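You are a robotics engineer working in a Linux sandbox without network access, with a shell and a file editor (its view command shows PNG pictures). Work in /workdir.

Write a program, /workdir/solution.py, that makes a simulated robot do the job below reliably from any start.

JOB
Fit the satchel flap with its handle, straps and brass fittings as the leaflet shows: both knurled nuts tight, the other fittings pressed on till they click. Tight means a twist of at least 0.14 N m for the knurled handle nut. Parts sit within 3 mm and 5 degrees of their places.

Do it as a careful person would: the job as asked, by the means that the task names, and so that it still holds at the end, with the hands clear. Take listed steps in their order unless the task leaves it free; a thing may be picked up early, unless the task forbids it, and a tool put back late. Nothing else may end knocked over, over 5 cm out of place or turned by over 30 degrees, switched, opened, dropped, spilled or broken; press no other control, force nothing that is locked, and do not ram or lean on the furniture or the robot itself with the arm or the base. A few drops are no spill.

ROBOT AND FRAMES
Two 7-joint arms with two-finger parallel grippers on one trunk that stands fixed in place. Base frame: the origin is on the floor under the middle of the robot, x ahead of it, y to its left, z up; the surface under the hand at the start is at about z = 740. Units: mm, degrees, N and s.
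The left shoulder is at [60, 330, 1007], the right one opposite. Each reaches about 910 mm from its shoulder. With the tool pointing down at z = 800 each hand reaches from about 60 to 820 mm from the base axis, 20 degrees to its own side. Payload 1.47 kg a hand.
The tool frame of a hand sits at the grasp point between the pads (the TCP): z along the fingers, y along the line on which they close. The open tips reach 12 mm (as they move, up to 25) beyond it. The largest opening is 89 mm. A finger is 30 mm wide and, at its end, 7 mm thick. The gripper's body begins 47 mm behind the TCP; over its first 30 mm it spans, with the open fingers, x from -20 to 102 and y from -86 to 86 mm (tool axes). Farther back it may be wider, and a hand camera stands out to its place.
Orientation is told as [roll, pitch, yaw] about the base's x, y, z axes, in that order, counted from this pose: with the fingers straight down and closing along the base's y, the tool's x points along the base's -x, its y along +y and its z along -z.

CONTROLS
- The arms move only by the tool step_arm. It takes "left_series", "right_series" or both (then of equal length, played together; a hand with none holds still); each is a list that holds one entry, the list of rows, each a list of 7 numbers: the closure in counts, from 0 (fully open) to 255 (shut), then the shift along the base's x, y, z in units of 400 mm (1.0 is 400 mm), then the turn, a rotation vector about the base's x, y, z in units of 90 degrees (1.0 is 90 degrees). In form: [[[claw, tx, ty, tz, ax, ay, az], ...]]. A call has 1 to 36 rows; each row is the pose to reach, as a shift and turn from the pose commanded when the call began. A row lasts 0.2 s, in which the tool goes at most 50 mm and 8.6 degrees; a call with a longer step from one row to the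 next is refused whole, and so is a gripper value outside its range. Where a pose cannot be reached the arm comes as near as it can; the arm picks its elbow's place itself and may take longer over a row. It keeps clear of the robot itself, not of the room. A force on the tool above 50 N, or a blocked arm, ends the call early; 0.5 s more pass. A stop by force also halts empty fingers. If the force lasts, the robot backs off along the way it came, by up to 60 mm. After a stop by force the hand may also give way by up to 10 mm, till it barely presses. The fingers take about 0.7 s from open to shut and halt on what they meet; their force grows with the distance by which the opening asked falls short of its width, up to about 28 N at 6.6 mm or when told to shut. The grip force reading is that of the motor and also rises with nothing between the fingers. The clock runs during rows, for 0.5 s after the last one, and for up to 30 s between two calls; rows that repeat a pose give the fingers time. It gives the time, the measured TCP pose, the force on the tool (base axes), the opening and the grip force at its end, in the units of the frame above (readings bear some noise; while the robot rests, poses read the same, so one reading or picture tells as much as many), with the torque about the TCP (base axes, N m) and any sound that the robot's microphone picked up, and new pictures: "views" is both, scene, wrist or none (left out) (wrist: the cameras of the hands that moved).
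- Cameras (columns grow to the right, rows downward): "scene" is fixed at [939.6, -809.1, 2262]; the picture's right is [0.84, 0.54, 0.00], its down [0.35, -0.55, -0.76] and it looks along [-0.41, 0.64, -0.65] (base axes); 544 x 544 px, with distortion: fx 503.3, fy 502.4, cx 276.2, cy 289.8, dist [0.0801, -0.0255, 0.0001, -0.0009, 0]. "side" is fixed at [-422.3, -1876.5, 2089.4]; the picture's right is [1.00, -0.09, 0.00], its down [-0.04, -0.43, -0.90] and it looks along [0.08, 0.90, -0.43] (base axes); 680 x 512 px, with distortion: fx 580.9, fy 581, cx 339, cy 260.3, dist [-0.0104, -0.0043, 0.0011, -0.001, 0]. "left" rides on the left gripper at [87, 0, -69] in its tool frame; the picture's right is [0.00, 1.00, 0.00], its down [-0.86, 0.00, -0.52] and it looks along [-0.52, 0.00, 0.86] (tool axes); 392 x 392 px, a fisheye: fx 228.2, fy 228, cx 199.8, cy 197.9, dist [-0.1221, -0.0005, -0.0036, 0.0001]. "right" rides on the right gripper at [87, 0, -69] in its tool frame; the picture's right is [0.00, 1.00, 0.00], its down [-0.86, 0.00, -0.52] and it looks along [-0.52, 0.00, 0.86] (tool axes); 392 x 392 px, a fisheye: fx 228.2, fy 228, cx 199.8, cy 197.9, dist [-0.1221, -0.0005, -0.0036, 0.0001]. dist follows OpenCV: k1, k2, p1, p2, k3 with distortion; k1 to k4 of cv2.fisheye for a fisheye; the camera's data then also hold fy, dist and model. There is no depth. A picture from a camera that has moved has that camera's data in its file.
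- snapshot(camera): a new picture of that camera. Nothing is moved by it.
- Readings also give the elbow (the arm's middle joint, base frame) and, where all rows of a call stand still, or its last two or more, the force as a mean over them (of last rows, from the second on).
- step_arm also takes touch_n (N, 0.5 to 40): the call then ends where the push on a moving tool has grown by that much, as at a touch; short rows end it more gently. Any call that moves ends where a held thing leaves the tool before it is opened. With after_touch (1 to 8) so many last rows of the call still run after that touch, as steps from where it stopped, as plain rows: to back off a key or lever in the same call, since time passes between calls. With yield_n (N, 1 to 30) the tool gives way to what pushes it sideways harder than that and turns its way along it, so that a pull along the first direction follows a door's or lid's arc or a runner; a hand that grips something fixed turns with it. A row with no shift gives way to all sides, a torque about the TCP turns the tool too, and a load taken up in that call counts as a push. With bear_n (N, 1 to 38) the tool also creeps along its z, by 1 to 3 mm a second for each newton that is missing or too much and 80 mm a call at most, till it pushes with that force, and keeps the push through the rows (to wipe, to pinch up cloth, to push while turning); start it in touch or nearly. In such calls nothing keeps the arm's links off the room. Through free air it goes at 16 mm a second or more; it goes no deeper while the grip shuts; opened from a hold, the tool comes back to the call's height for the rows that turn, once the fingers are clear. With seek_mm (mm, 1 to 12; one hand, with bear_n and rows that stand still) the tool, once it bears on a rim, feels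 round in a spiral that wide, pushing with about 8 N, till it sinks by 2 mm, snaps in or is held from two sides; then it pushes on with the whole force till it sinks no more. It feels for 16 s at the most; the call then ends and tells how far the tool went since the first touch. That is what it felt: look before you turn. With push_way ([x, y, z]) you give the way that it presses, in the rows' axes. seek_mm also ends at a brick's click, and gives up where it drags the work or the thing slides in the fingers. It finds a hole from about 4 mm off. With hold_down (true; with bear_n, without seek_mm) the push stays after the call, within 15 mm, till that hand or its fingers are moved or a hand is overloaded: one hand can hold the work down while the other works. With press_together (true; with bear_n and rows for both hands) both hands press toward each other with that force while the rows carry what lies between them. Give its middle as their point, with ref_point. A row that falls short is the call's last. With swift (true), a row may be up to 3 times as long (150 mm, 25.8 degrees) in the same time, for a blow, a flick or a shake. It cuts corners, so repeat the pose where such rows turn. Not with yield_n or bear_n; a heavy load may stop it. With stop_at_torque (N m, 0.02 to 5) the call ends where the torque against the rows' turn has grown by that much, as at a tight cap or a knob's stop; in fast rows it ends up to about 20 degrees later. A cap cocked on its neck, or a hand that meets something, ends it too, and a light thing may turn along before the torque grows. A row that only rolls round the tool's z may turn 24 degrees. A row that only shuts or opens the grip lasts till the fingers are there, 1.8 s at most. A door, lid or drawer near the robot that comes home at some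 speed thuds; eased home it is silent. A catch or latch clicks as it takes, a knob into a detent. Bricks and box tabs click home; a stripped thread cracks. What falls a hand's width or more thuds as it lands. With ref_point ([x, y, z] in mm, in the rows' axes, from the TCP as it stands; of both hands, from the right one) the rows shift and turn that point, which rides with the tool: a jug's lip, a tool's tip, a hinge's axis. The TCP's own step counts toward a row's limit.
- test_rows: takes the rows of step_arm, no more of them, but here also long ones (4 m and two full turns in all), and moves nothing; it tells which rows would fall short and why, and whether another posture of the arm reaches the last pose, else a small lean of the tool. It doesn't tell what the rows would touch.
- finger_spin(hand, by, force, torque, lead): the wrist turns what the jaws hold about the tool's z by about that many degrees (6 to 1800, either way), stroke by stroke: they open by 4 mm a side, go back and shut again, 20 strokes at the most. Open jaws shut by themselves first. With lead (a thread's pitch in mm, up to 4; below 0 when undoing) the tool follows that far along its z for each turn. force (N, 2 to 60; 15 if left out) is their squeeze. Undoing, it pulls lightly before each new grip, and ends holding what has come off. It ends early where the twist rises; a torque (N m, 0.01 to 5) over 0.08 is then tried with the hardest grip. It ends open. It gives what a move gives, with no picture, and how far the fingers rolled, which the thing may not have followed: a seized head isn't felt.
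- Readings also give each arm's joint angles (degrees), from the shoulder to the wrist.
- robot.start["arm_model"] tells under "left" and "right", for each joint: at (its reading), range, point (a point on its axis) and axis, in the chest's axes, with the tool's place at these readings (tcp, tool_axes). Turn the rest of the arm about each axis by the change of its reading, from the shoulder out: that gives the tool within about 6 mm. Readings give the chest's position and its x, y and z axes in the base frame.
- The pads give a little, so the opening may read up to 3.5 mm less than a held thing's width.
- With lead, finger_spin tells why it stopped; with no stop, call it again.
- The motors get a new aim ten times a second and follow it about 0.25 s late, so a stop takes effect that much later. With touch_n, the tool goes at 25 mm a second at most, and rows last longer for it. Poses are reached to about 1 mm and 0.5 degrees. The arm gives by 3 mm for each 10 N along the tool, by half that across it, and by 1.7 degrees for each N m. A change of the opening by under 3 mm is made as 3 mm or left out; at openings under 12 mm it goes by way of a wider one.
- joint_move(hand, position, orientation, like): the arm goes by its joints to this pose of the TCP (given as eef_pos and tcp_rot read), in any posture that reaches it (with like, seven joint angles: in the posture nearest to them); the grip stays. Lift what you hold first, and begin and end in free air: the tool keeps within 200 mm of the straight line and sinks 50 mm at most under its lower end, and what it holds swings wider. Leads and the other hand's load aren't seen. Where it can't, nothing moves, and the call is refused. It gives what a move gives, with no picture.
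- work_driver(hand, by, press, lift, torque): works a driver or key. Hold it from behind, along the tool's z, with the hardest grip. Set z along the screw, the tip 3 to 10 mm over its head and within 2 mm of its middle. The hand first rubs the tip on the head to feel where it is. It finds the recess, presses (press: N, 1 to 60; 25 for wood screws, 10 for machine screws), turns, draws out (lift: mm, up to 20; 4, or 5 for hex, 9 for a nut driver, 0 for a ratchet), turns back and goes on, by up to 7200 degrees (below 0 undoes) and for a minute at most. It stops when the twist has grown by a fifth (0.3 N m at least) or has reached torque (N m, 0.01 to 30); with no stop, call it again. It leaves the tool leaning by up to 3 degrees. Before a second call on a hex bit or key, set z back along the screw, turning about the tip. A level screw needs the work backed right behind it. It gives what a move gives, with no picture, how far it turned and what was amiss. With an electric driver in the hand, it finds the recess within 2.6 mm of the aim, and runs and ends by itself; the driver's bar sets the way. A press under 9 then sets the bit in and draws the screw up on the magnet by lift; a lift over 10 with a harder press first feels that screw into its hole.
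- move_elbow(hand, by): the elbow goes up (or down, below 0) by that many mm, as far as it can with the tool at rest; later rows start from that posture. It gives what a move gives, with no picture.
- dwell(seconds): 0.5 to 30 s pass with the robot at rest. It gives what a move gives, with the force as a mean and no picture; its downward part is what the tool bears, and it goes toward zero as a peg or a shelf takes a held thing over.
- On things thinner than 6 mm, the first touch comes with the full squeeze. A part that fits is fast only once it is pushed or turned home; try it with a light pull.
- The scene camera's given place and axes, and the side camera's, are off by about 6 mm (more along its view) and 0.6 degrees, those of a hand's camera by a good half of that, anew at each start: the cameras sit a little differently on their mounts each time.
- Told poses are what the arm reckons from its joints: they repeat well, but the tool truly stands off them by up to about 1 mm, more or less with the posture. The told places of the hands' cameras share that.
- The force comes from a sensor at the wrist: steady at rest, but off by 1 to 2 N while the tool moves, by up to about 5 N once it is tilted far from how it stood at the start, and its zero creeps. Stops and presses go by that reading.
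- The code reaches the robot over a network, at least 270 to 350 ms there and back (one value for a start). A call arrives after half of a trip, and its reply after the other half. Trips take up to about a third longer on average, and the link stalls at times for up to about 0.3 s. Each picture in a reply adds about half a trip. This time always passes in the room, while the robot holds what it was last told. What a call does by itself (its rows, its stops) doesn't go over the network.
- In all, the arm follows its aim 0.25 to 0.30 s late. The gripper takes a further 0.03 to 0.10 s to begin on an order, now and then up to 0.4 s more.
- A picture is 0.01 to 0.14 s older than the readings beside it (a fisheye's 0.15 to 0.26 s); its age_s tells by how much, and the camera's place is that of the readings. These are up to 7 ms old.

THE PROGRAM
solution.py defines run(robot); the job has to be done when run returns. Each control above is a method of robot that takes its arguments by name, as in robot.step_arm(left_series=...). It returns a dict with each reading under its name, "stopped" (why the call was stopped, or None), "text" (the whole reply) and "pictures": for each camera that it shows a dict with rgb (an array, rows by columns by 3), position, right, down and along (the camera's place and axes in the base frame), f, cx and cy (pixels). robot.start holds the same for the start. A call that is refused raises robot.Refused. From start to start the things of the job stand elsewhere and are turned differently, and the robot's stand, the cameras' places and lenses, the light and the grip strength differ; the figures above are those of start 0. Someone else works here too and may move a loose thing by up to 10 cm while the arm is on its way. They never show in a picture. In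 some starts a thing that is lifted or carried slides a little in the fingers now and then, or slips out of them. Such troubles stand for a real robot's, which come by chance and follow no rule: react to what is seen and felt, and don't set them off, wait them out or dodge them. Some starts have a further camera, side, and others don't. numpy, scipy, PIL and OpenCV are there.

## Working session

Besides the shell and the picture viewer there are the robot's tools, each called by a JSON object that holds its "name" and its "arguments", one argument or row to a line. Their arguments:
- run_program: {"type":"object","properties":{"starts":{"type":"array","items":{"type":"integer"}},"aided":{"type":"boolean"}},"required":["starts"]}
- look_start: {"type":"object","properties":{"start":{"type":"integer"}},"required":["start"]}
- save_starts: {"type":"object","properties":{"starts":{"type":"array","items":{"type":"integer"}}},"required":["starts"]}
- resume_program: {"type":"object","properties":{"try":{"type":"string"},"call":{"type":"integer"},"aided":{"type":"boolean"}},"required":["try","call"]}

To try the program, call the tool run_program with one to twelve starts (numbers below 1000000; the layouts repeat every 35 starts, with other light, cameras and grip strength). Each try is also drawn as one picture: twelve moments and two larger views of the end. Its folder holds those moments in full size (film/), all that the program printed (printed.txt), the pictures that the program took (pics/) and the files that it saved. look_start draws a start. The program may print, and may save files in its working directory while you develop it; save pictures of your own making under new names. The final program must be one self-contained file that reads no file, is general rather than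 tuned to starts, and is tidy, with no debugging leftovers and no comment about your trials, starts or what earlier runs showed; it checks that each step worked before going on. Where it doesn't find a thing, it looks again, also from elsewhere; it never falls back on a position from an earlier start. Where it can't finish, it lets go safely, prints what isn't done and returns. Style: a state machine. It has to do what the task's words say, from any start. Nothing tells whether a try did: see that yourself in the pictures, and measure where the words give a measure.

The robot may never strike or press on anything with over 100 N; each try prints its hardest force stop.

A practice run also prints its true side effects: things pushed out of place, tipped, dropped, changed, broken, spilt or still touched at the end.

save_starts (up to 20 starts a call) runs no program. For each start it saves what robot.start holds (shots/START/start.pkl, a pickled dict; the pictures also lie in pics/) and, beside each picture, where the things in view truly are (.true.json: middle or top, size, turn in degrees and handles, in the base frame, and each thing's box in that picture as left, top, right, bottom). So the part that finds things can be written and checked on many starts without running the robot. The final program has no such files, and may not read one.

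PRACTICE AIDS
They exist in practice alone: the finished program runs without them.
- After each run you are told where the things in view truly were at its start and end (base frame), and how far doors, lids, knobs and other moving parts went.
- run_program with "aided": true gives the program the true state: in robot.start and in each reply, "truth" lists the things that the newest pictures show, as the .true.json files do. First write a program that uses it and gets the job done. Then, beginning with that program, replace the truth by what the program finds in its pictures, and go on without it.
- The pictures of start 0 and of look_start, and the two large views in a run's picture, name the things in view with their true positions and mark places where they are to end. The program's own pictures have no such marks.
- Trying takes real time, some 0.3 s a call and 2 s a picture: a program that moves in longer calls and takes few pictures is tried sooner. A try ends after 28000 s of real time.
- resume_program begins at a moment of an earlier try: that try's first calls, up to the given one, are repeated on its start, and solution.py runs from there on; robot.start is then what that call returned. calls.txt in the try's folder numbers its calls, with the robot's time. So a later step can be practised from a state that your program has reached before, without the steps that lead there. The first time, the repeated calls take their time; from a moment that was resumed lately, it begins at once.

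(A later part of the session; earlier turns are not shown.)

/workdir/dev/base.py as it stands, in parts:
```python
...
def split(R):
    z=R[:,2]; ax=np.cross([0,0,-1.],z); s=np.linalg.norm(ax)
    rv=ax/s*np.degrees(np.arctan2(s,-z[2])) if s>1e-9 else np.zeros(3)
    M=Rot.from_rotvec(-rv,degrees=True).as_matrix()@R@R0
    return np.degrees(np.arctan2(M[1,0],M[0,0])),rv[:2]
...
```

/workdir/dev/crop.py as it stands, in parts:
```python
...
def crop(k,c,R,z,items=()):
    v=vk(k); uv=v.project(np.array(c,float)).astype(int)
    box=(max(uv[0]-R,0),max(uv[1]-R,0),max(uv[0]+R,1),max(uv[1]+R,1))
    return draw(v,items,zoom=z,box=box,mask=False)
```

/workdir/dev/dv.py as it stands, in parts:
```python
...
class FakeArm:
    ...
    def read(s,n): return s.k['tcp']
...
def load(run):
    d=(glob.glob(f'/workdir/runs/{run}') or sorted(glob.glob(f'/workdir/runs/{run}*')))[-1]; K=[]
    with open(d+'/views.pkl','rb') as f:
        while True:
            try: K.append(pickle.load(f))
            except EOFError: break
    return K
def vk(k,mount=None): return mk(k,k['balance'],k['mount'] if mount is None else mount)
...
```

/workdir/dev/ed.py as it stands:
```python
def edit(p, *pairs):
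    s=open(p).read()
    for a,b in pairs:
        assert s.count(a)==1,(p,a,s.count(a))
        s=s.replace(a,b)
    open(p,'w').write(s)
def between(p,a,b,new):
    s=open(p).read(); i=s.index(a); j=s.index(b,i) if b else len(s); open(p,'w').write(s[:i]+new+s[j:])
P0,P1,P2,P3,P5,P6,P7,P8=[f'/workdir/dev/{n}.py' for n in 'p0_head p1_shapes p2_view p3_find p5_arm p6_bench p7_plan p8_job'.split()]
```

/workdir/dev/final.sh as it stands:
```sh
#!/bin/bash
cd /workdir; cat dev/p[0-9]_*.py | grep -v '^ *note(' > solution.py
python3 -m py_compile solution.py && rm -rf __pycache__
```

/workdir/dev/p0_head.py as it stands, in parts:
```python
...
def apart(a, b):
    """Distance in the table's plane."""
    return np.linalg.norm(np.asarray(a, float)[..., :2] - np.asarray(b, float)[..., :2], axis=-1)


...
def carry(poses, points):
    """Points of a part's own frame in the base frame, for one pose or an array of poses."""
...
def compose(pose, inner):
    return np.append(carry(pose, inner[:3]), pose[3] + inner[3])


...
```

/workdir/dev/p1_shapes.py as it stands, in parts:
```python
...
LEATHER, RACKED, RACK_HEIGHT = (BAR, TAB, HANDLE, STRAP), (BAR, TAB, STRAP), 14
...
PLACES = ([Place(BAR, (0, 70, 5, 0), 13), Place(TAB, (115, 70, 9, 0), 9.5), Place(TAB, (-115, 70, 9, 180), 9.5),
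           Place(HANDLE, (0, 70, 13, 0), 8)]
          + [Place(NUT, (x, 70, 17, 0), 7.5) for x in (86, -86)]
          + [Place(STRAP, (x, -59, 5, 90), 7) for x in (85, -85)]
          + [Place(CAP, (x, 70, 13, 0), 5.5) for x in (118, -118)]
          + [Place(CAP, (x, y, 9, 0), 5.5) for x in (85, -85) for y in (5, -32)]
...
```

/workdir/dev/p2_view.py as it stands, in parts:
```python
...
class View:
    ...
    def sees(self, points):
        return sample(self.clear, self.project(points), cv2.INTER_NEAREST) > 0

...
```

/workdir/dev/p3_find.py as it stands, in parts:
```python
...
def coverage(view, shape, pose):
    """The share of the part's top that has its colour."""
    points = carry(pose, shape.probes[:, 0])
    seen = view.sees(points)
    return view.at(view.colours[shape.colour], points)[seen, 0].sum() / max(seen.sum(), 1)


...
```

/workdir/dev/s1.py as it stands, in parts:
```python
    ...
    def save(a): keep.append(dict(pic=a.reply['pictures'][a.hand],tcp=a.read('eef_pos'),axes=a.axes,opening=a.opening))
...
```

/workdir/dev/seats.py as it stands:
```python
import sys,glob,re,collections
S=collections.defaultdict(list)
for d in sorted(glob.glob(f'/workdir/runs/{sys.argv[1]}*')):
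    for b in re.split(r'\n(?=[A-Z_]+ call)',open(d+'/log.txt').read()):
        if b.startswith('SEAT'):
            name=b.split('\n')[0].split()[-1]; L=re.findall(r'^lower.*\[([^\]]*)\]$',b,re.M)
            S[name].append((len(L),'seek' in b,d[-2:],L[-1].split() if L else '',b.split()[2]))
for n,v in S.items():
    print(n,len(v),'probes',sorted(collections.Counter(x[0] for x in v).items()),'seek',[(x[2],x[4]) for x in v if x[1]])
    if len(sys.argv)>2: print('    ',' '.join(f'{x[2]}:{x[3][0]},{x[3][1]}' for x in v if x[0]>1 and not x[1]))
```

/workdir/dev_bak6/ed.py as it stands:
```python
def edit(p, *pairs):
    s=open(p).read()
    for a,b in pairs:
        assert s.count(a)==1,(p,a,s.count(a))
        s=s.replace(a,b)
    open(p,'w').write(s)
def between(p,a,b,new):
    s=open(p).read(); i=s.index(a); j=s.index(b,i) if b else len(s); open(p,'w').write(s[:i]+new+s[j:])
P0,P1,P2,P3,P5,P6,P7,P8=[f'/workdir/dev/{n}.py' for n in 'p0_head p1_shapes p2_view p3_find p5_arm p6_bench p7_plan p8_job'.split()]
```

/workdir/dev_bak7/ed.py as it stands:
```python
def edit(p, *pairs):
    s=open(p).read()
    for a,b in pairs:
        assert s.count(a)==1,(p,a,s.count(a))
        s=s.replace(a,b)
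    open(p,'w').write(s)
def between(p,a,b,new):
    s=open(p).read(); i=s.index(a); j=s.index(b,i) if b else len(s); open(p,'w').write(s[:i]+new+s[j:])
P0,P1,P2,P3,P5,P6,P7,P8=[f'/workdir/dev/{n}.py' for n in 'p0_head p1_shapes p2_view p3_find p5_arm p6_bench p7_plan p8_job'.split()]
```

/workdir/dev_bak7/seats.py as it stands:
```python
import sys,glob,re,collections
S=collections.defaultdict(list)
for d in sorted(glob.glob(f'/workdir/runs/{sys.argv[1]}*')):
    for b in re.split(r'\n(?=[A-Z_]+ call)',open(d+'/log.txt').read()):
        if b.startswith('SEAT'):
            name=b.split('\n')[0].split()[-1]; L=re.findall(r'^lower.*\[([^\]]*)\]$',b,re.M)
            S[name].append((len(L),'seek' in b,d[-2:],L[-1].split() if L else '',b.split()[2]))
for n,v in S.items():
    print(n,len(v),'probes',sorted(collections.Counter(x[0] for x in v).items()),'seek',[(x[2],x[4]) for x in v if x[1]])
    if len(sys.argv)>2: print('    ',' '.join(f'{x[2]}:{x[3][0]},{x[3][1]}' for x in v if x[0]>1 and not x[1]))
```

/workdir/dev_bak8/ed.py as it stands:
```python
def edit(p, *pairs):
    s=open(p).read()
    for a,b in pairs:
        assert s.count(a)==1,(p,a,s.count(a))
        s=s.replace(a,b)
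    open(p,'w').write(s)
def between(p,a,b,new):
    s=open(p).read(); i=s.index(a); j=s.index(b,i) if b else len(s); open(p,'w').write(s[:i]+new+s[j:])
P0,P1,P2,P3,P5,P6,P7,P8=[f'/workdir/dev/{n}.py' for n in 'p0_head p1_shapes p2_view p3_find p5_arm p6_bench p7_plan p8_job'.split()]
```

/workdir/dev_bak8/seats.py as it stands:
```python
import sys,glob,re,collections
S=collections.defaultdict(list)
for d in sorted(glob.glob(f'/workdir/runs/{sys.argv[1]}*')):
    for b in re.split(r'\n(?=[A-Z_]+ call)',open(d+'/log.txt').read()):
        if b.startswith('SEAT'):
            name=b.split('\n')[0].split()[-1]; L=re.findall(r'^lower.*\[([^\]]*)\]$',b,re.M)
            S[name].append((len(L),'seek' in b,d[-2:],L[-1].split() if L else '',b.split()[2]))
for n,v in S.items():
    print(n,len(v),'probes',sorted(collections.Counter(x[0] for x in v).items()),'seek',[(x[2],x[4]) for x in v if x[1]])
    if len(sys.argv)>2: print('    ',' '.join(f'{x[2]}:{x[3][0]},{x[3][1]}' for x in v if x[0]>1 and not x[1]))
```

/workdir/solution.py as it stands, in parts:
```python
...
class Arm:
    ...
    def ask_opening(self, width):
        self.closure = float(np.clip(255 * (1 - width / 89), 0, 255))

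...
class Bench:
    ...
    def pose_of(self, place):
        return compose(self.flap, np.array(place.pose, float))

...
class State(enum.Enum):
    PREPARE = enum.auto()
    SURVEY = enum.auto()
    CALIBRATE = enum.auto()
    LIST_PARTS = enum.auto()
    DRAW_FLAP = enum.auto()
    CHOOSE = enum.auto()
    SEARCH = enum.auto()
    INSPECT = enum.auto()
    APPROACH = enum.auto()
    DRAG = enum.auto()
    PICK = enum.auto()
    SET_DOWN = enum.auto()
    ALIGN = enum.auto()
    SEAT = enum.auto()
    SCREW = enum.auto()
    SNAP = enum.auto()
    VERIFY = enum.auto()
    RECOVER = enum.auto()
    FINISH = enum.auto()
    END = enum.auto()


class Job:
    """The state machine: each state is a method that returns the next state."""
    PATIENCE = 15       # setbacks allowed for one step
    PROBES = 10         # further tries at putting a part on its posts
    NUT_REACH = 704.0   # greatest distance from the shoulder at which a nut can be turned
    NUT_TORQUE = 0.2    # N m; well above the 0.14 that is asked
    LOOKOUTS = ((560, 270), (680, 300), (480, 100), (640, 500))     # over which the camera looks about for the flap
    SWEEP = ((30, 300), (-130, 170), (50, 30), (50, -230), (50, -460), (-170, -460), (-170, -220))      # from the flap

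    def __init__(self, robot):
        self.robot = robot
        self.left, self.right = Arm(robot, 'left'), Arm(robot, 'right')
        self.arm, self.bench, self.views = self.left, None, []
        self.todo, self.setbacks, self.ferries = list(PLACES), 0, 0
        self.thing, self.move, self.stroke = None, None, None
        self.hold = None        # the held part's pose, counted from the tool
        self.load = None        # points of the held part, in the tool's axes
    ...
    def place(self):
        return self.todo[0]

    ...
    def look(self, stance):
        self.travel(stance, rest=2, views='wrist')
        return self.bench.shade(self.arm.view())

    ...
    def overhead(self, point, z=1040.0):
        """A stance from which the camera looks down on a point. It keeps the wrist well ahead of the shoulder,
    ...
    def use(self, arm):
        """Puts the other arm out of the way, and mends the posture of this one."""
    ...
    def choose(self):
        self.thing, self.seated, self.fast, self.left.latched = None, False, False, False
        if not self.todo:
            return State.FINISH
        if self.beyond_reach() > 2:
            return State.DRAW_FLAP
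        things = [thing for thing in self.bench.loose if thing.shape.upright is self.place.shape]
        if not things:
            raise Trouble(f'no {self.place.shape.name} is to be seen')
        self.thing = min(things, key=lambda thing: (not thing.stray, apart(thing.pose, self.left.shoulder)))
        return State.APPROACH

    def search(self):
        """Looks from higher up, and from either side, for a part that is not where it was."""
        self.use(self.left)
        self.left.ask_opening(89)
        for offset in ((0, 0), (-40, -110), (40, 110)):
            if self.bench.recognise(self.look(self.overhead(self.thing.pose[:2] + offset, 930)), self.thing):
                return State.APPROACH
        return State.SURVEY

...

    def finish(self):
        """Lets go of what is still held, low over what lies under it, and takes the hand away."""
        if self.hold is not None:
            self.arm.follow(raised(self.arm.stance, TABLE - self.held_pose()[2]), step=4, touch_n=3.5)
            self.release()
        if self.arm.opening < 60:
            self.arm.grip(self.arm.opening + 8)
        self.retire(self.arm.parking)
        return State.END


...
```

```bash
cd /workdir; python3 dev/seats.py 054; for r in runs/054_*; do echo $r $(grep -c GAP $r/log.txt) $(tail -1 $r/log.txt); grep -h "^verify" $r/log.txt | tail -2; done; python3 dev/seat2.py 054
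```

```text
bar 8 probes [(1, 8)] seek []
tab 15 probes [(1, 14), (2, 1)] seek []
handle 8 probes [(1, 8)] seek []
nut 16 probes [(1, 16)] seek []
strap 16 probes [(1, 15), (2, 1)] seek []
cap 48 probes [(1, 45), (3, 1), (4, 1), (5, 1)] seek []
keeper 16 probes [(1, 14), (4, 1), (8, 1)] seek []
frame 8 probes [(1, 6), (2, 1), (5, 1)] seek []
lock 8 probes [(1, 5), (2, 1), (3, 1), (4, 1)] seek []
runs/054_start105 0 END 575 1355.3 2144 todo 0 cpu 163 MB 463
verify name card frame [ 0.3 -0.1  0.   0. ] 0.61
verify oval turn lock [ 0.9 -0.1  0.   0.9] 0.74
runs/054_start109 0 END 485 1129.5 1895 todo 0 cpu 145 MB 489
verify name card frame [-0.2  0.1  0.   0.2] 0.67
verify oval turn lock [ 0.5  0.   0.  -1.4] 0.67
runs/054_start113 4 END 564 1265.2 2170 todo 0 cpu 170 MB 484
verify name card frame [-0.2  0.1  0.  -0.3] 0.62
verify oval turn lock [ 0.1  0.1  0.  -0.8] 0.6
runs/054_start115 0 END 478 1099.0 1902 todo 0 cpu 153 MB 470
verify name card frame [ 0.2 -0.1  0.   0.2] 0.66
verify oval turn lock [-0.5  0.1  0.   0.3] 0.65
runs/054_start118 0 END 614 1400.0 2313 todo 0 cpu 197 MB 500
verify name card frame [ 0.2 -0.1  0.  -0.1] 0.64
verify oval turn lock [ 0.3  0.   0.  -1.6] 0.6
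runs/054_start120 0 END 526 1206.5 2084 todo 0 cpu 176 MB 479
verify name card frame [ 0.6 -0.3  0.  -0.1] 0.6
verify oval turn lock [ 0.7  0.1  0.  -0.1] 0.57
runs/054_start122 0 END 533 1214.9 2050 todo 0 cpu 155 MB 487
verify name card frame [ 1.3 -0.5  0.  -0.2] 0.65
verify oval turn lock [ 1.2 -0.1  0.  -0.4] 0.64
runs/054_start124 0 END 494 1167.1 2054 todo 0 cpu 157 MB 488
verify name card frame [-0.1 -0.1  0.  -0.3] 0.59
verify oval turn lock [ 0.7 -0.1  0.   0.4] 0.72
bar 8 first 8 [-1.   1.2  0.2 -0.1] -0.6 0.5
tab 15 first 14 [-3.8  1.2  0.2 -0.5] -1.0 -0.1
handle 8 first 8 [-1.5  1.2  0.2 -0.2] -0.7 0.3
nut 16 first 16 [-1.5  1.2  0.2 -0.5] -0.9 0.0
strap 16 first 15 [-4.9  1.2  0.2  0. ] -0.4 0.4
cap 48 first 45 [-21.4   1.2   0.2  -1.2] -1.4 -1.0
keeper 16 first 14 [-11.2   1.2   0.4  -0.4] -0.8 0.0
frame 8 first 6 [-6.6  0.9  0.2 -0.4] -1.0 0.0
lock 8 first 5 [-9.7  0.7  0.2 -0.8] -1.5 -0.4
```

View /workdir/runs/054_start122/film.png

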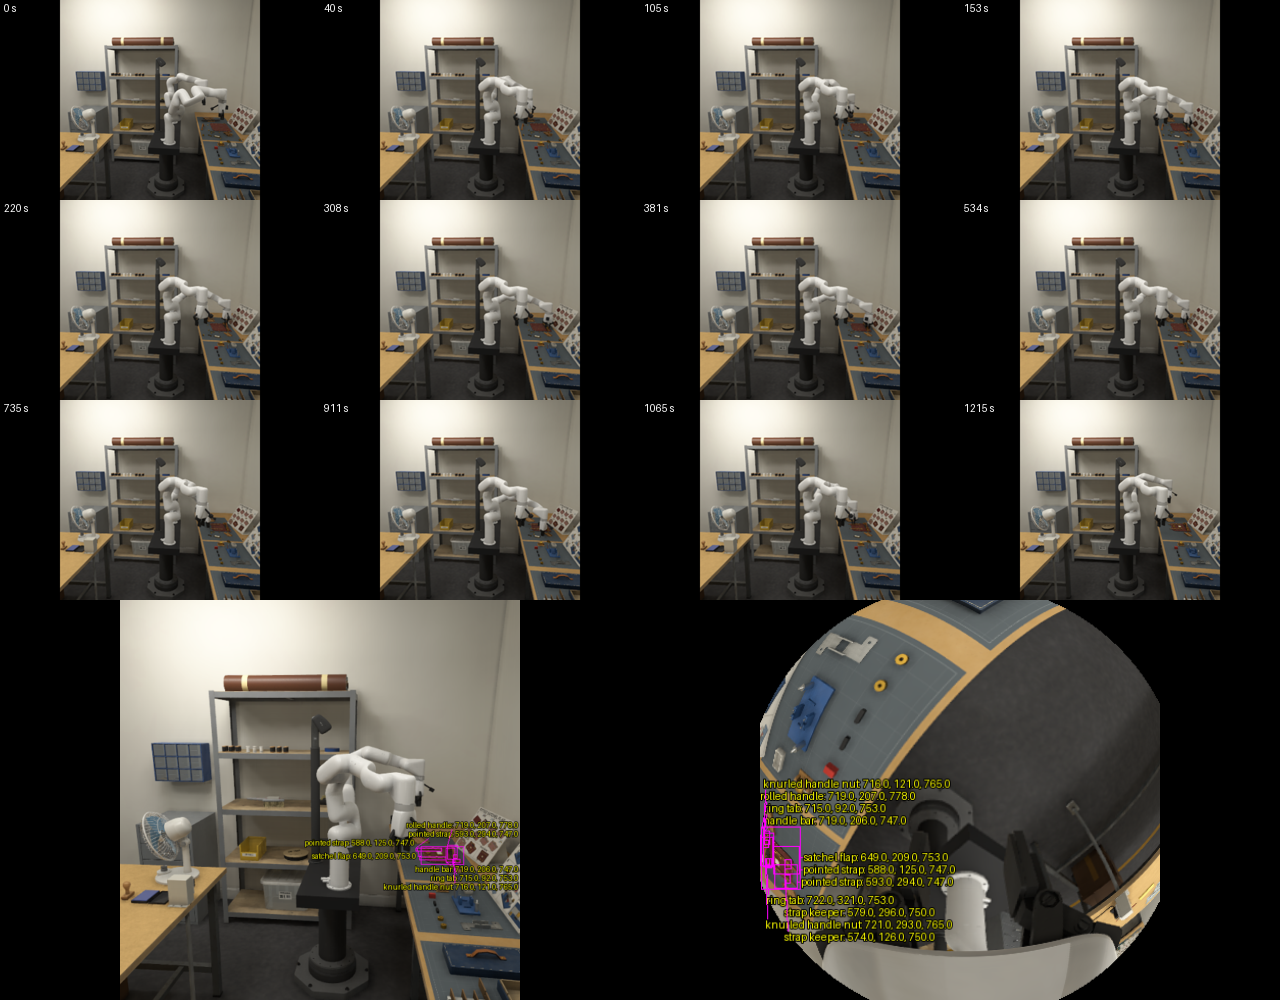

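```bash
cd /workdir; for s in 109 115 122 124; do echo == $s; grep -B7 -A14 "did not close" runs/054_start$s/log.txt | cut -c1-170 | grep -v "^RECOVER\|^SEARCH"; done; grep GAP runs/054_start113/log.txt
```

```text
== 109
CHOOSE call 74 t 222 real 568 rolled handle
APPROACH call 74 t 222 real 568 knurled handle nut
  view 26
  seen 
  move 0 left 315.0 0.0 0.0 0.0 0.0 0.0  [688. 182. 757. 329.] [413.8 -72.1 740.    0. ] J [53. 22. -4.]
PICK call 76 t 229 real 575 knurled handle nut
  grip 0.0 [-0.2  0.1 -0.4 -0.1  0.2  0.2]
   TROUBLE Trouble('the fingers did not close on the knurled handle nut')
  view 27
  seen 
APPROACH call 82 t 241 real 587 knurled handle nut
  move 0 left 315.0 0.0 0.0 0.0 0.0 0.0  [688. 182. 757. 329.] [ 366.1 -100.2  740.     0. ] J [54.  1. -5.]
INSPECT call 82 t 241 real 587 knurled handle nut
  view 28
  view 29
  view 30
  postures [(0, 2968), (90, 2619), (180, 2938)]
  posture 0 [ 366.1 -100.2  740.     0. ]
APPROACH call 89 t 259 real 609 knurled handle nut
  view 31
== 115
CHOOSE call 73 t 215 real 573 rolled handle
APPROACH call 73 t 215 real 573 knurled handle nut
  view 26
  seen 
  move 0 left 315.0 0.0 0.0 0.0 0.0 0.0  [649. 136. 757. 330.] [529.6 -44.5 740.    0. ] J [35. 34.  5.]
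PICK call 77 t 226 real 583 knurled handle nut
  grip 0.0 [-0.2 -0.1 -0.6 -0.2 -0.1 -0. ]
   TROUBLE Trouble('the fingers did not close on the knurled handle nut')
  view 27
  seen 
APPROACH call 83 t 238 real 594 knurled handle nut
  move 0 left 315.0 0.0 0.0 0.0 0.0 0.0  [649. 136. 757. 330.] [ 475.6 -113.8  740.     0. ] J [33.  6.  6.]
INSPECT call 83 t 238 real 594 knurled handle nut
  view 28
  view 29
  view 30
  postures [(0, 2994), (90, 2666), (180, 2964)]
  posture 0 [ 475.6 -114.6  740.     0. ]
APPROACH call 90 t 256 real 618 knurled handle nut
  view 31
== 122
  down [628.6 -72.4 770.3  -4.8  20.1  -0.2] [-0.4  1.1  0.1] 13.9
APPROACH call 381 t 890 real 1643 rivet cap
  view 56
  seen 
  move 5 left 345.0 0.0 0.0 0.0 0.0 0.0  [619. 294. 749. 373.] [624.4 -71.8 740.  340. ] J [29. 56. 13.]
PICK call 387 t 905 real 1657 rivet cap
  grip 0.0 [ 0.1  0.1 -0.1 -0.1  0.3 -0.2]
   TROUBLE Trouble('the fingers did not close on the rivet cap')
  view 57
  seen [(0, [536.0, -51.0, 740.0, 0.0], np.float64(0.59)), (0, [709.0, 65.0, 747.0, 0.0], np.float64(0.34))]
APPROACH call 393 t 916 real 1669 rivet cap
  move 5 left 345.0 0.0 0.0 0.0 0.0 0.0  [619. 294. 749. 373.] [535.8 -50.6 740.  340. ] J [22. 22. 14.]
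INSPECT call 393 t 916 real 1669 rivet cap
  view 58
  view 59
  view 60
  postures [(0, 1176), (90, 1084), (180, 1051)]
  posture 0 [537.4 -50.2 740.    0. ]
APPROACH call 400 t 935 real 1689 rivet cap
  view 61
== 124
CHOOSE call 298 t 698 real 1446 rivet cap
APPROACH call 298 t 698 real 1446 rivet cap
  view 44
  seen 
  move 24 left 255.0 15.0 0.0 0.0 0.0 0.0  [691. 377. 753. 545.] [421.  218.3 740.    0. ] J [ 27.  -2. -18.]
PICK call 302 t 710 real 1454 rivet cap
  grip 0.0 [-0.1 -0.5  0.3 -0.1  0.3 -0. ]
   TROUBLE Trouble('the fingers did not close on the rivet cap')
  view 45
  seen 
APPROACH call 310 t 727 real 1464 rivet cap
  move 24 left 255.0 15.0 0.0 0.0 0.0 0.0  [691. 377. 753. 545.] [421.6 304.9 740.    0. ] J [21.  2. -4.]
INSPECT call 310 t 727 real 1464 rivet cap
  view 46
  view 47
  view 48
  postures [(0, 1240), (90, 1025), (180, 1071)]
  posture 0 [422.  303.3 740.    0. ]
APPROACH call 316 t 744 real 1481 rivet cap
  view 49
   GAP 341 15 [-18.0, 11.0, 1.0] [473.0, 453.0, 789.0]
   GAP 344 13 [-20.0, 13.0, 1.0] [500.0, 480.0, 812.0]
   GAP 347 11 [-20.0, 12.0, 1.0] [500.0, 480.0, 821.0]
   GAP 350 21 [-20.0, 17.0, 1.0] [500.0, 480.0, 785.0]
```

```bash
cd /workdir; grep -B24 -A50 "does not sit" runs/054_start118/log.txt | cut -c1-170; grep -c "^SEAT.*tab" runs/054*/log.txt
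```

```text
  bear 7 [660.7 195.3 776.6 -20.    0.5   0.1] [-0.6  0.3  6.9] False
   ! 357 ['heard: snap']
  bear 14 [660.8 195.3 775.7 -20.    0.7   0.2] [-4.4  1.9 13.9] True
  bear 1 [660.9 195.3 775.7 -20.1   0.3   0.1] [-0.4  0.2 -0.7] True
press True 0.0
VERIFY call 359 t 813 real 1613 rivet cap
  view 51
  flap [642.1 277.9 740.  279.9] 117
verify rivet cap [-0.7  1.3  0.   0. ] 0.51
CHOOSE call 362 t 817 real 1617 rivet cap
APPROACH call 362 t 817 real 1617 rivet cap
  view 52
  seen 
  move 5 left 315.0 0.0 0.0 0.0 0.0 0.0  [625. 189. 749. 385.] [547.2 -88.9 740.    0. ] J [32. 43. 12.]
PICK call 364 t 822 real 1623 rivet cap
  grip 13.5 [-0.3  0.1  0.   0.1 -0.3 -0. ]
ALIGN call 366 t 827 real 1628 rivet cap
   ! 368 ['stopped in row 21 (left hand): the held thing left the tool; the commanded pose is now the measured one']
   TROUBLE Trouble('the part slipped out of the fingers')
RECOVER call 368 t 834 real 1641 rivet cap
VERIFY call 371 t 838 real 1646 rivet cap
  view 53
  flap [642.4 277.9 740.  279.9] 131
verify rivet cap [-2.1 -5.9  1.8  0. ] 0.32
   TROUBLE Trouble('the rivet cap does not sit at its place')
RECOVER call 374 t 842 real 1651 rivet cap
SEARCH call 376 t 845 real 1654 rivet cap
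  view 54
  seen 
APPROACH call 378 t 848 real 1657 rivet cap
  view 55
  seen [(0, [574.0, 222.0, 747.0, -335.0], np.float64(0.63)), (0, [574.0, 222.0, 747.0, 0.0], np.float64(0.63))]
  move 4 left 270.0 0.0 2.0 0.0 0.0 0.0 ferry0 tip0 [490. 232. 740.  60.] [ 573.8  222.5  747.  -335.3] J [ 3. 21. 10.]
PICK call 380 t 853 real 1662 rivet cap
  grip 14.1 [ 0.3 -0.2 -0.1  0.  -0.1  0.1]
  weight 0.09999999999999987
SET_DOWN call 383 t 860 real 1673 rivet cap
  down [491.7 230.2 765.4 -30.2   0.1   0. ] [-1.1  0.6  1.7] 14.1
SEARCH call 388 t 870 real 1688 rivet cap
  view 56
  seen [(0, [489.0, 232.0, 740.0, 60.0], np.float64(0.61)), (0, [489.0, 232.0, 740.0, 0.0], np.float64(0.61))]
APPROACH call 390 t 873 real 1693 rivet cap
  move 4 left 270.0 0.0 2.0 0.0 0.0 0.0 ferry0 tip0 [490. 232. 740.  60.] [488.5 232.1 740.   60. ] J [9. 5. 4.]
INSPECT call 390 t 873 real 1693 rivet cap
  view 57
  view 58
  view 59
  postures [(0, 1100), (90, 1026), (180, 1235)]
  posture 180 [490.9 230.5 740.    0. ]
APPROACH call 396 t 890 real 1715 rivet cap
  view 60
  move 5 left 270.0 58.0 0.0 0.0 0.0 0.0 ferry-32 tip180 [478. 230. 740.  80.] [490.9 230.5 740.    0. ] J [-22.  27.   3.]
PICK call 399 t 902 real 1727 rivet cap
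  grip 13.5 [ 0.4  0.5 -0.4 -0.1  0.2 -0.1]
SET_DOWN call 401 t 908 real 1730 rivet cap
  down [480.2 229.2 769.4  -9.8 -31.9  -0. ] [-1.9  0.8  1.9] 13.5
SEARCH call 407 t 922 real 1751 rivet cap
  view 61
  seen 
APPROACH call 409 t 925 real 1754 rivet cap
  move 5 left 270.0 58.0 0.0 0.0 0.0 0.0 ferry-32 tip0 [478. 230. 740.  80.] [430.4 240.8 740.   80. ] J [ 28.   5. -14.]
INSPECT call 409 t 925 real 1754 rivet cap
  view 62
  view 63
  view 64
  postures [(0, 705), (90, 888), (180, 636)]
  posture 90 [434.8 238.8 740.  265. ]
APPROACH call 415 t 942 real 1777 rivet cap
  view 65
  move 19 left 0.0 0.0 8.0 0.0 0.0 0.0 ferry60 tip90 [428. 230. 740. 180.] [434.8 238.8 740.  265. ] J [ 30.  -1. -16.]
PICK call 417 t 951 real 1785 rivet cap
  grip 13.5 [-0.2  0.1 -0.3  0.1  0.2 -0.1]
SET_DOWN call 419 t 956 real 1789 rivet cap
  down [427.8 244.6 765.8 -90.1  59.6  -0.1] [-1.6  1.   2. ] 13.5
SEARCH call 425 t 970 real 1808 rivet cap
runs/054_start105/log.txt:2
runs/054_start109/log.txt:2
runs/054_start113/log.txt:1
runs/054_start115/log.txt:2
runs/054_start118/log.txt:2
runs/054_start120/log.txt:2
runs/054_start122/log.txt:2
runs/054_start124/log.txt:2
```

```bash
cd /workdir; cat > /tmp/f3.py <<'E'
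exec(open('/workdir/dev/dv.py').read())
import collections
S=collections.defaultdict(list); N=collections.defaultdict(list)
for d in sorted(glob.glob('/workdir/runs/05[24]_*')+glob.glob('/workdir/runs/04[78]_*')):
    K=load(d.split('/')[-1])
    for i,k in enumerate(K):
        if k['state'] in('search','survey') and k['place']>=6 and k['flap'] is not None:
            v=vk(k); f=k['flap']
            if apart(v.eye,f)>130: continue
            for n,p in enumerate(PLACES):
                if p.shape in LEATHER: continue
                pose=compose(f,np.array(p.pose,float))
                if not v.sees(carry(pose,p.shape.probes[:,0])).all(): continue
                (S if n<k['place'] else N)[p.shape.name].append(coverage(v,p.shape,pose))
for D in (S,N):
    for n,v in D.items(): print(n,len(v),np.percentile(v,(0,2,10,50,90,98,100)).round(2))
    print()
E
python3 /tmp/f3.py
```

```text
knurled handle nut 122 [0.08 0.74 0.87 0.99 1.   1.   1.  ]
rivet cap 241 [0.72 0.78 0.86 0.97 1.   1.   1.  ]
strap keeper 30 [0.3  0.33 0.89 0.95 0.97 0.99 0.99]
name card frame 4 [0.99 0.99 0.99 1.   1.   1.   1.  ]

rivet cap 120 [0.   0.   0.   0.   0.11 0.15 0.23]
strap keeper 72 [0.   0.   0.   0.   0.   0.   0.07]
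name card frame 57 [0.   0.   0.   0.   0.   0.01 0.19]
oval turn lock 59 [0.   0.   0.   0.   0.   0.16 0.3 ]
```

```bash
cd /workdir; python3 - <<'E'
exec(open('/workdir/dev/ed.py').read())
edit(P8,('''    RECOVER = enum.auto()
''','''    RECOVER = enum.auto()
    REVIEW = enum.auto()
'''),
('''    LOOKOUTS = ((560, 270), (680, 300), (480, 100), (640, 500))     # over which the camera looks about for the flap
    SWEEP = ((30, 300), (-130, 170), (50, 30), (50, -230), (50, -460), (-170, -460), (-170, -220))      # from the flap
''','''    # Where the camera is held: to look about for the flap; from the flap, to see the bench; from a thing, to find it.
    LOOKOUTS = ((560, 270), (680, 300), (480, 100), (640, 500))
    SWEEP = ((30, 300), (-130, 170), (50, 30), (50, -230), (50, -460), (-170, -460), (-170, -220))
    GLANCES = ((0, 0), (-40, -110), (40, 110))
'''),
('''        for offset in ((0, 0), (-40, -110), (40, 110)):
''','''        for offset in self.GLANCES:
'''),
('''        if not self.todo:
            return State.FINISH
''','''        if not self.todo:
            return State.REVIEW
'''),
('''    def finish(self):
''','''    def review(self):
        """Looks over the finished flap. A fitting that shows at its place from nowhere counts as not done."""
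        bench = self.bench
        self.use(self.left)
        self.left.ask_opening(89)
        unseen = [place for place in bench.fitted if place.shape not in LEATHER]
        for offset in self.GLANCES:
            if unseen:
                view = self.look(self.overhead(bench.flap[:2] + offset, 930))
                unseen = [place for place in unseen if coverage(view, place.shape, bench.pose_of(place)) < 0.4]
        self.todo = unseen
        return State.FINISH

    def finish(self):
'''))
E
dev/final.sh; cp solution.py /workdir/dev/final_v1.txt; grep -n "note" solution.py; ls runs/054_start122 runs/054_start122/pics | head -30
```

```text
runs/054_start122:
calls.txt
chart0.npz
chart1.npz
chart2.npz
chart3.npz
chart4.npz
chart5.npz
chart6.npz
chart7.npz
film
film.png
joints.txt
log.txt
pics
printed.txt
snaps.pkl
solution.py
views.pkl

runs/054_start122/pics:
000_left.json
000_left.png
000_right.json
000_right.png
000_scene.json
000_scene.png
000_side.json
000_side.png
004_left.json
```

{"name": "run_program", "arguments": {
  "starts": [20,21,22,23]
}}

```text
start 20: the program ran to its end; ended at 1244 s after 524 calls; force stops 0; side effects: none; picture: runs/055_start20/film.png
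truly, at the start (base frame, mm): satchel flap middle [601.0, 296.0, 753.0], turned -86.0 degrees; handle bar middle [520.0, 588.0, 756.0], turned -24.0 degrees; pointed strap middle [546.0, 642.0, 756.0], turned -114.0 degrees; pointed strap middle [570.0, 697.0, 756.0], turned -114.0 degrees; ring tab middle [676.0, 64.0, 758.0], turned 12.0 degrees; ring tab middle [689.0, 5.0, 758.0], turned 12.0 degrees; rolled handle middle [427.0, 323.0, 765.0], turned 71.0 degrees; knurled handle nut middle [427.0, 97.0, 748.0], turned 119.0 degrees; strap keeper middle [519.0, 28.0, 744.0], turned -105.0 degrees; knurled handle nut middle [791.0, -80.0, 748.0], turned -97.0 degrees; strap keeper middle [393.0, 159.0, 744.0], turned -173.0 degrees; rivet cap middle [390.0, 40.0, 745.0], turned -70.0 degrees; rivet cap middle [568.0, 99.0, 745.0], turned 47.0 degrees; rivet cap middle [355.0, 271.0, 745.0], turned 65.0 degrees; rivet cap middle [577.0, -188.0, 745.0], turned -140.0 degrees; rivet cap middle [369.0, 107.0, 745.0], turned -64.0 degrees
truly, at the end (base frame, mm): satchel flap middle [601.0, 296.0, 753.0], turned -89.0 degrees; handle bar middle [672.0, 297.0, 747.0], turned -89.0 degrees; pointed strap middle [544.0, 209.0, 747.0], turned -89.0 degrees; pointed strap middle [541.0, 379.0, 747.0], turned -88.0 degrees; ring tab middle [673.0, 184.0, 753.0], turned -89.0 degrees; ring tab middle [669.0, 412.0, 753.0], turned 91.0 degrees; rolled handle middle [671.0, 298.0, 778.0], turned -89.0 degrees; knurled handle nut middle [673.0, 211.0, 765.0], turned -149.0 degrees; strap keeper middle [528.0, 379.0, 750.0], turned 91.0 degrees; knurled handle nut middle [670.0, 383.0, 765.0], turned 40.0 degrees; strap keeper middle [531.0, 209.0, 750.0], turned 91.0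 degrees; rivet cap middle [571.0, 210.0, 754.0], turned -38.0 degrees; rivet cap middle [605.0, 381.0, 754.0], turned 72.0 degrees; rivet cap middle [674.0, 179.0, 758.0], turned -100.0 degrees; rivet cap middle [568.0, 380.0, 754.0], turned 10.0 degrees; rivet cap middle [608.0, 211.0, 754.0], turned -45.0 degrees
align: the part slipped out of the fingers
align: the part slipped out of the fingers
align: the part slipped out of the fingers

start 21: the program ran to its end; ended at 1340 s after 581 calls; force stops 0; side effects: none; picture: runs/055_start21/film.png
truly, at the start (base frame, mm): satchel flap middle [609.0, 223.0, 753.0], turned -90.0 degrees; handle bar middle [560.0, 474.0, 756.0], turned 0.0 degrees; pointed strap middle [561.0, 534.0, 756.0], turned -90.0 degrees; pointed strap middle [561.0, 594.0, 756.0], turned -90.0 degrees; ring tab middle [642.0, 25.0, 758.0], turned 0.0 degrees; ring tab middle [642.0, -35.0, 758.0], turned 0.0 degrees; rolled handle middle [429.0, 256.0, 765.0], turned 95.0 degrees; knurled handle nut middle [505.0, 27.0, 748.0], turned -167.0 degrees; strap keeper middle [575.0, -10.0, 744.0], turned -71.0 degrees; knurled handle nut middle [478.0, -46.0, 748.0], turned -50.0 degrees; strap keeper middle [719.0, 26.0, 744.0], turned -56.0 degrees; rivet cap middle [372.0, 133.0, 745.0], turned -169.0 degrees; rivet cap middle [528.0, -119.0, 745.0], turned 140.0 degrees; rivet cap middle [375.0, 218.0, 745.0], turned 16.0 degrees; rivet cap middle [607.0, -148.0, 745.0], turned 145.0 degrees; rivet cap middle [457.0, 99.0, 745.0], turned 33.0 degrees
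truly, at the end (base frame, mm): satchel flap middle [614.0, 224.0, 753.0], turned -91.0 degrees; handle bar middle [684.0, 222.0, 747.0], turned -91.0 degrees; pointed strap middle [553.0, 140.0, 747.0], turned -91.0 degrees; pointed strap middle [558.0, 309.0, 747.0], turned -91.0 degrees; ring tab middle [680.0, 108.0, 753.0], turned -92.0 degrees; ring tab middle [688.0, 337.0, 753.0], turned 88.0 degrees; rolled handle middle [684.0, 223.0, 778.0], turned 89.0 degrees; knurled handle nut middle [682.0, 136.0, 765.0], turned -85.0 degrees; strap keeper middle [540.0, 140.0, 750.0], turned -91.0 degrees; knurled handle nut middle [686.0, 308.0, 765.0], turned -42.0 degrees; strap keeper middle [544.0, 310.0, 750.0], turned -91.0 degrees; rivet cap middle [687.0, 340.0, 758.0], turned 40.0 degrees; rivet cap middle [621.0, 309.0, 754.0], turned -174.0 degrees; rivet cap middle [681.0, 104.0, 758.0], turned 27.0 degrees; rivet cap middle [584.0, 309.0, 754.0], turned 116.0 degrees; rivet cap middle [617.0, 139.0, 754.0], turned 48.0 degrees
align: the part slipped out of the fingers
align: the knurled handle nut has slid in the fingers
seat: the knurled handle nut does not go on its posts

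start 22: the program ran to its end; ended at 1129 s after 511 calls; force stops 0; side effects: none; picture: runs/055_start22/film.png
truly, at the start (base frame, mm): satchel flap middle [611.0, 195.0, 753.0], turned -88.0 degrees; handle bar middle [586.0, 478.0, 756.0], turned -13.0 degrees; pointed strap middle [600.0, 536.0, 756.0], turned -103.0 degrees; pointed strap middle [614.0, 595.0, 756.0], turned -103.0 degrees; ring tab middle [626.0, -21.0, 758.0], turned -6.0 degrees; ring tab middle [621.0, -81.0, 758.0], turned -6.0 degrees; rolled handle middle [416.0, 250.0, 765.0], turned -67.0 degrees; knurled handle nut middle [514.0, -80.0, 748.0], turned 65.0 degrees; strap keeper middle [505.0, -185.0, 744.0], turned -42.0 degrees; knurled handle nut middle [752.0, -76.0, 748.0], turned 134.0 degrees; strap keeper middle [521.0, 10.0, 744.0], turned -160.0 degrees; rivet cap middle [376.0, -38.0, 745.0], turned -23.0 degrees; rivet cap middle [516.0, -253.0, 745.0], turned 108.0 degrees; rivet cap middle [338.0, 224.0, 745.0], turned 66.0 degrees; rivet cap middle [362.0, 47.0, 745.0], turned -131.0 degrees; oval turn lock middle [458.0, 87.0, 749.0], turned -59.0 degrees
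truly, at the end (base frame, mm): satchel flap middle [613.0, 196.0, 753.0], turned -91.0 degrees; handle bar middle [683.0, 195.0, 747.0], turned -91.0 degrees; pointed strap middle [553.0, 112.0, 747.0], turned -91.0 degrees; pointed strap middle [555.0, 281.0, 747.0], turned -90.0 degrees; ring tab middle [681.0, 81.0, 753.0], turned -90.0 degrees; ring tab middle [684.0, 309.0, 753.0], turned 91.0 degrees; rolled handle middle [682.0, 196.0, 778.0], turned -91.0 degrees; knurled handle nut middle [682.0, 109.0, 765.0], turned 163.0 degrees; strap keeper middle [542.0, 282.0, 750.0], turned -90.0 degrees; knurled handle nut middle [684.0, 281.0, 765.0], turned -96.0 degrees; strap keeper middle [540.0, 112.0, 750.0], turned 90.0 degrees; rivet cap middle [617.0, 111.0, 754.0], turned -24.0 degrees; rivet cap middle [619.0, 281.0, 754.0], turned 169.0 degrees; rivet cap middle [681.0, 77.0, 758.0], turned -54.0 degrees; rivet cap middle [684.0, 313.0, 758.0], turned -70.0 degrees; rivet cap middle [580.0, 111.0, 754.0], turned 129.0 degrees
align: the part slipped out of the fingers
pick: the fingers met something above the oval turn lock

start 23: the program ran to its end; ended at 1301 s after 552 calls; force stops 0; side effects: none; picture: runs/055_start23/film.png
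truly, at the start (base frame, mm): satchel flap middle [660.0, 227.0, 753.0], turned -87.0 degrees; handle bar middle [553.0, 444.0, 756.0], turned -12.0 degrees; pointed strap middle [567.0, 502.0, 756.0], turned -102.0 degrees; pointed strap middle [579.0, 561.0, 756.0], turned -102.0 degrees; ring tab middle [764.0, -22.0, 758.0], turned -12.0 degrees; ring tab middle [752.0, -81.0, 758.0], turned -12.0 degrees; rolled handle middle [453.0, 254.0, 765.0], turned -97.0 degrees; knurled handle nut middle [658.0, -134.0, 748.0], turned -68.0 degrees; strap keeper middle [511.0, 157.0, 744.0], turned -85.0 degrees; knurled handle nut middle [858.0, -142.0, 748.0], turned 149.0 degrees; strap keeper middle [553.0, 21.0, 744.0], turned 143.0 degrees; rivet cap middle [514.0, 308.0, 745.0], turned -92.0 degrees; rivet cap middle [457.0, 77.0, 745.0], turned 20.0 degrees; rivet cap middle [512.0, -139.0, 745.0], turned -85.0 degrees; rivet cap middle [574.0, -56.0, 745.0], turned 105.0 degrees; rivet cap middle [604.0, 48.0, 745.0], turned 24.0 degrees
truly, at the end (base frame, mm): satchel flap middle [661.0, 228.0, 753.0], turned -90.0 degrees; handle bar middle [731.0, 228.0, 747.0], turned -90.0 degrees; pointed strap middle [602.0, 142.0, 747.0], turned -90.0 degrees; pointed strap middle [602.0, 312.0, 747.0], turned -89.0 degrees; ring tab middle [731.0, 114.0, 753.0], turned -90.0 degrees; ring tab middle [732.0, 342.0, 753.0], turned 90.0 degrees; rolled handle middle [731.0, 229.0, 778.0], turned -90.0 degrees; knurled handle nut middle [731.0, 142.0, 765.0], turned 17.0 degrees; strap keeper middle [589.0, 143.0, 750.0], turned -90.0 degrees; knurled handle nut middle [731.0, 314.0, 765.0], turned -156.0 degrees; strap keeper middle [589.0, 313.0, 750.0], turned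 90.0 degrees; rivet cap middle [731.0, 110.0, 758.0], turned -46.0 degrees; rivet cap middle [731.0, 346.0, 758.0], turned 79.0 degrees; rivet cap middle [629.0, 313.0, 754.0], turned -39.0 degrees; rivet cap middle [666.0, 313.0, 754.0], turned 135.0 degrees; rivet cap middle [629.0, 143.0, 754.0], turned 23.0 degrees
pick: the fingers met something above the strap keeper
```

```bash
cd /workdir; cat > dev/ends.py <<'E'
import sys,glob,re,numpy as np
from PIL import Image
ims=[]
for d in sorted(sum((glob.glob(f'/workdir/runs/{a}_*') for a in sys.argv[1:]),[])):
    f=sorted(glob.glob(d+'/pics/*_left.png'))[-1]
    ims.append(np.array(Image.open(f).convert('RGB').crop((40,40,352,330)).resize((468,435),Image.LANCZOS)))
    print(d,f.split('/')[-1],open(d+'/printed.txt').read().count('not done'))
while len(ims)%4: ims.append(0*ims[0])
Image.fromarray(np.vstack([np.hstack(ims[i:i+4]) for i in range(0,len(ims),4)])).save('/tmp/a.png')
E
python3 dev/ends.py 055; sed -n '1,4p' runs/055_start21/calls.txt | cut -c1-250; grep -c . runs/055_start21/calls.txt; grep -n "stop_at_torque" runs/055_start21/calls.txt | head -3 | cut -c1-250
```

```text
/workdir/runs/055_start20 576_left.png 0
/workdir/runs/055_start21 634_left.png 0
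/workdir/runs/055_start22 562_left.png 0
/workdir/runs/055_start23 606_left.png 0
1 3.9 s joint_move
2 8.0 s joint_move
3 9.9 s step_arm
4 13.7 s step_arm
581
```

View /tmp/a.png

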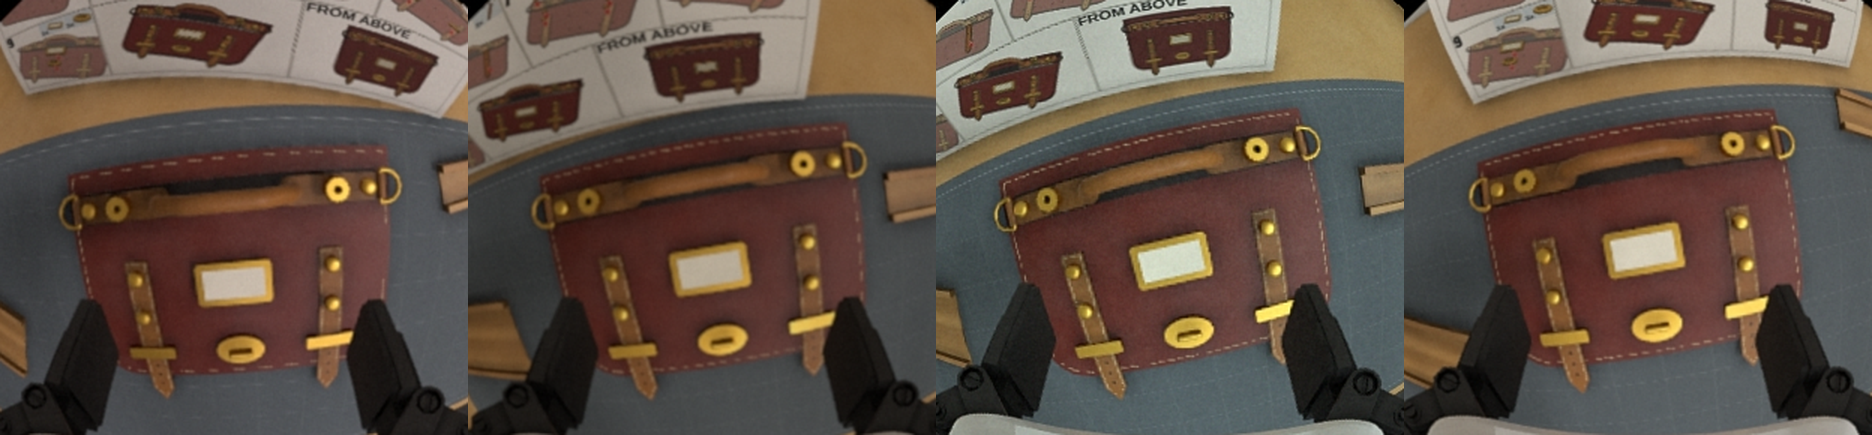

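```bash
cd /workdir; ls runs/055_start21/pics | grep png | sed 's/.png//' | tr '\n' ' '; python3 - <<'E'
import glob,numpy as np
from PIL import Image,ImageDraw
F=[f for f in sorted(glob.glob('/workdir/runs/055_start21/pics/*.png')) if 85<int(f.split('/')[-1][:3])<330][:24]
ims=[]
for f in F:
    im=Image.open(f).convert('RGB').crop((76,90,326,340)); ImageDraw.Draw(im).text((4,4),f.split('/')[-1],fill=(255,255,0)); ims.append(np.array(im))
while len(ims)%6: ims.append(0*ims[0])
Image.fromarray(np.vstack([np.hstack(ims[i:i+6]) for i in range(0,len(ims),6)])).save('/tmp/a.png')
E
```

```text
000_left 000_right 000_scene 000_side 004_left 005_left 007_left 008_left 009_left 011_left 012_left 014_left 017_left 019_left 022_left 025_left 028_left 034_left 042_left 048_left 051_left 066_left 074_left 081_left 083_left 089_left 096_left 098_left 104_left 111_left 115_left 120_left 126_left 131_left 137_left 217_left 219_left 224_left 235_left 237_left 240_left 242_left 245_left 252_left 279_left 291_left 293_left 295_left 298_left 302_left 307_left 405_left 408_left 413_left 419_left 422_left 427_left 433_left 435_left 440_left 450_left 452_left 458_left 468_left 471_left 475_left 484_left 486_left 490_left 500_left 502_left 507_left 516_left 518_left 524_left 533_left 535_left 539_left 550_left 552_left 562_left 567_left 578_left 583_right 587_right 599_left 600_left 606_left 615_left 617_left 622_left 632_left 634_left 
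```

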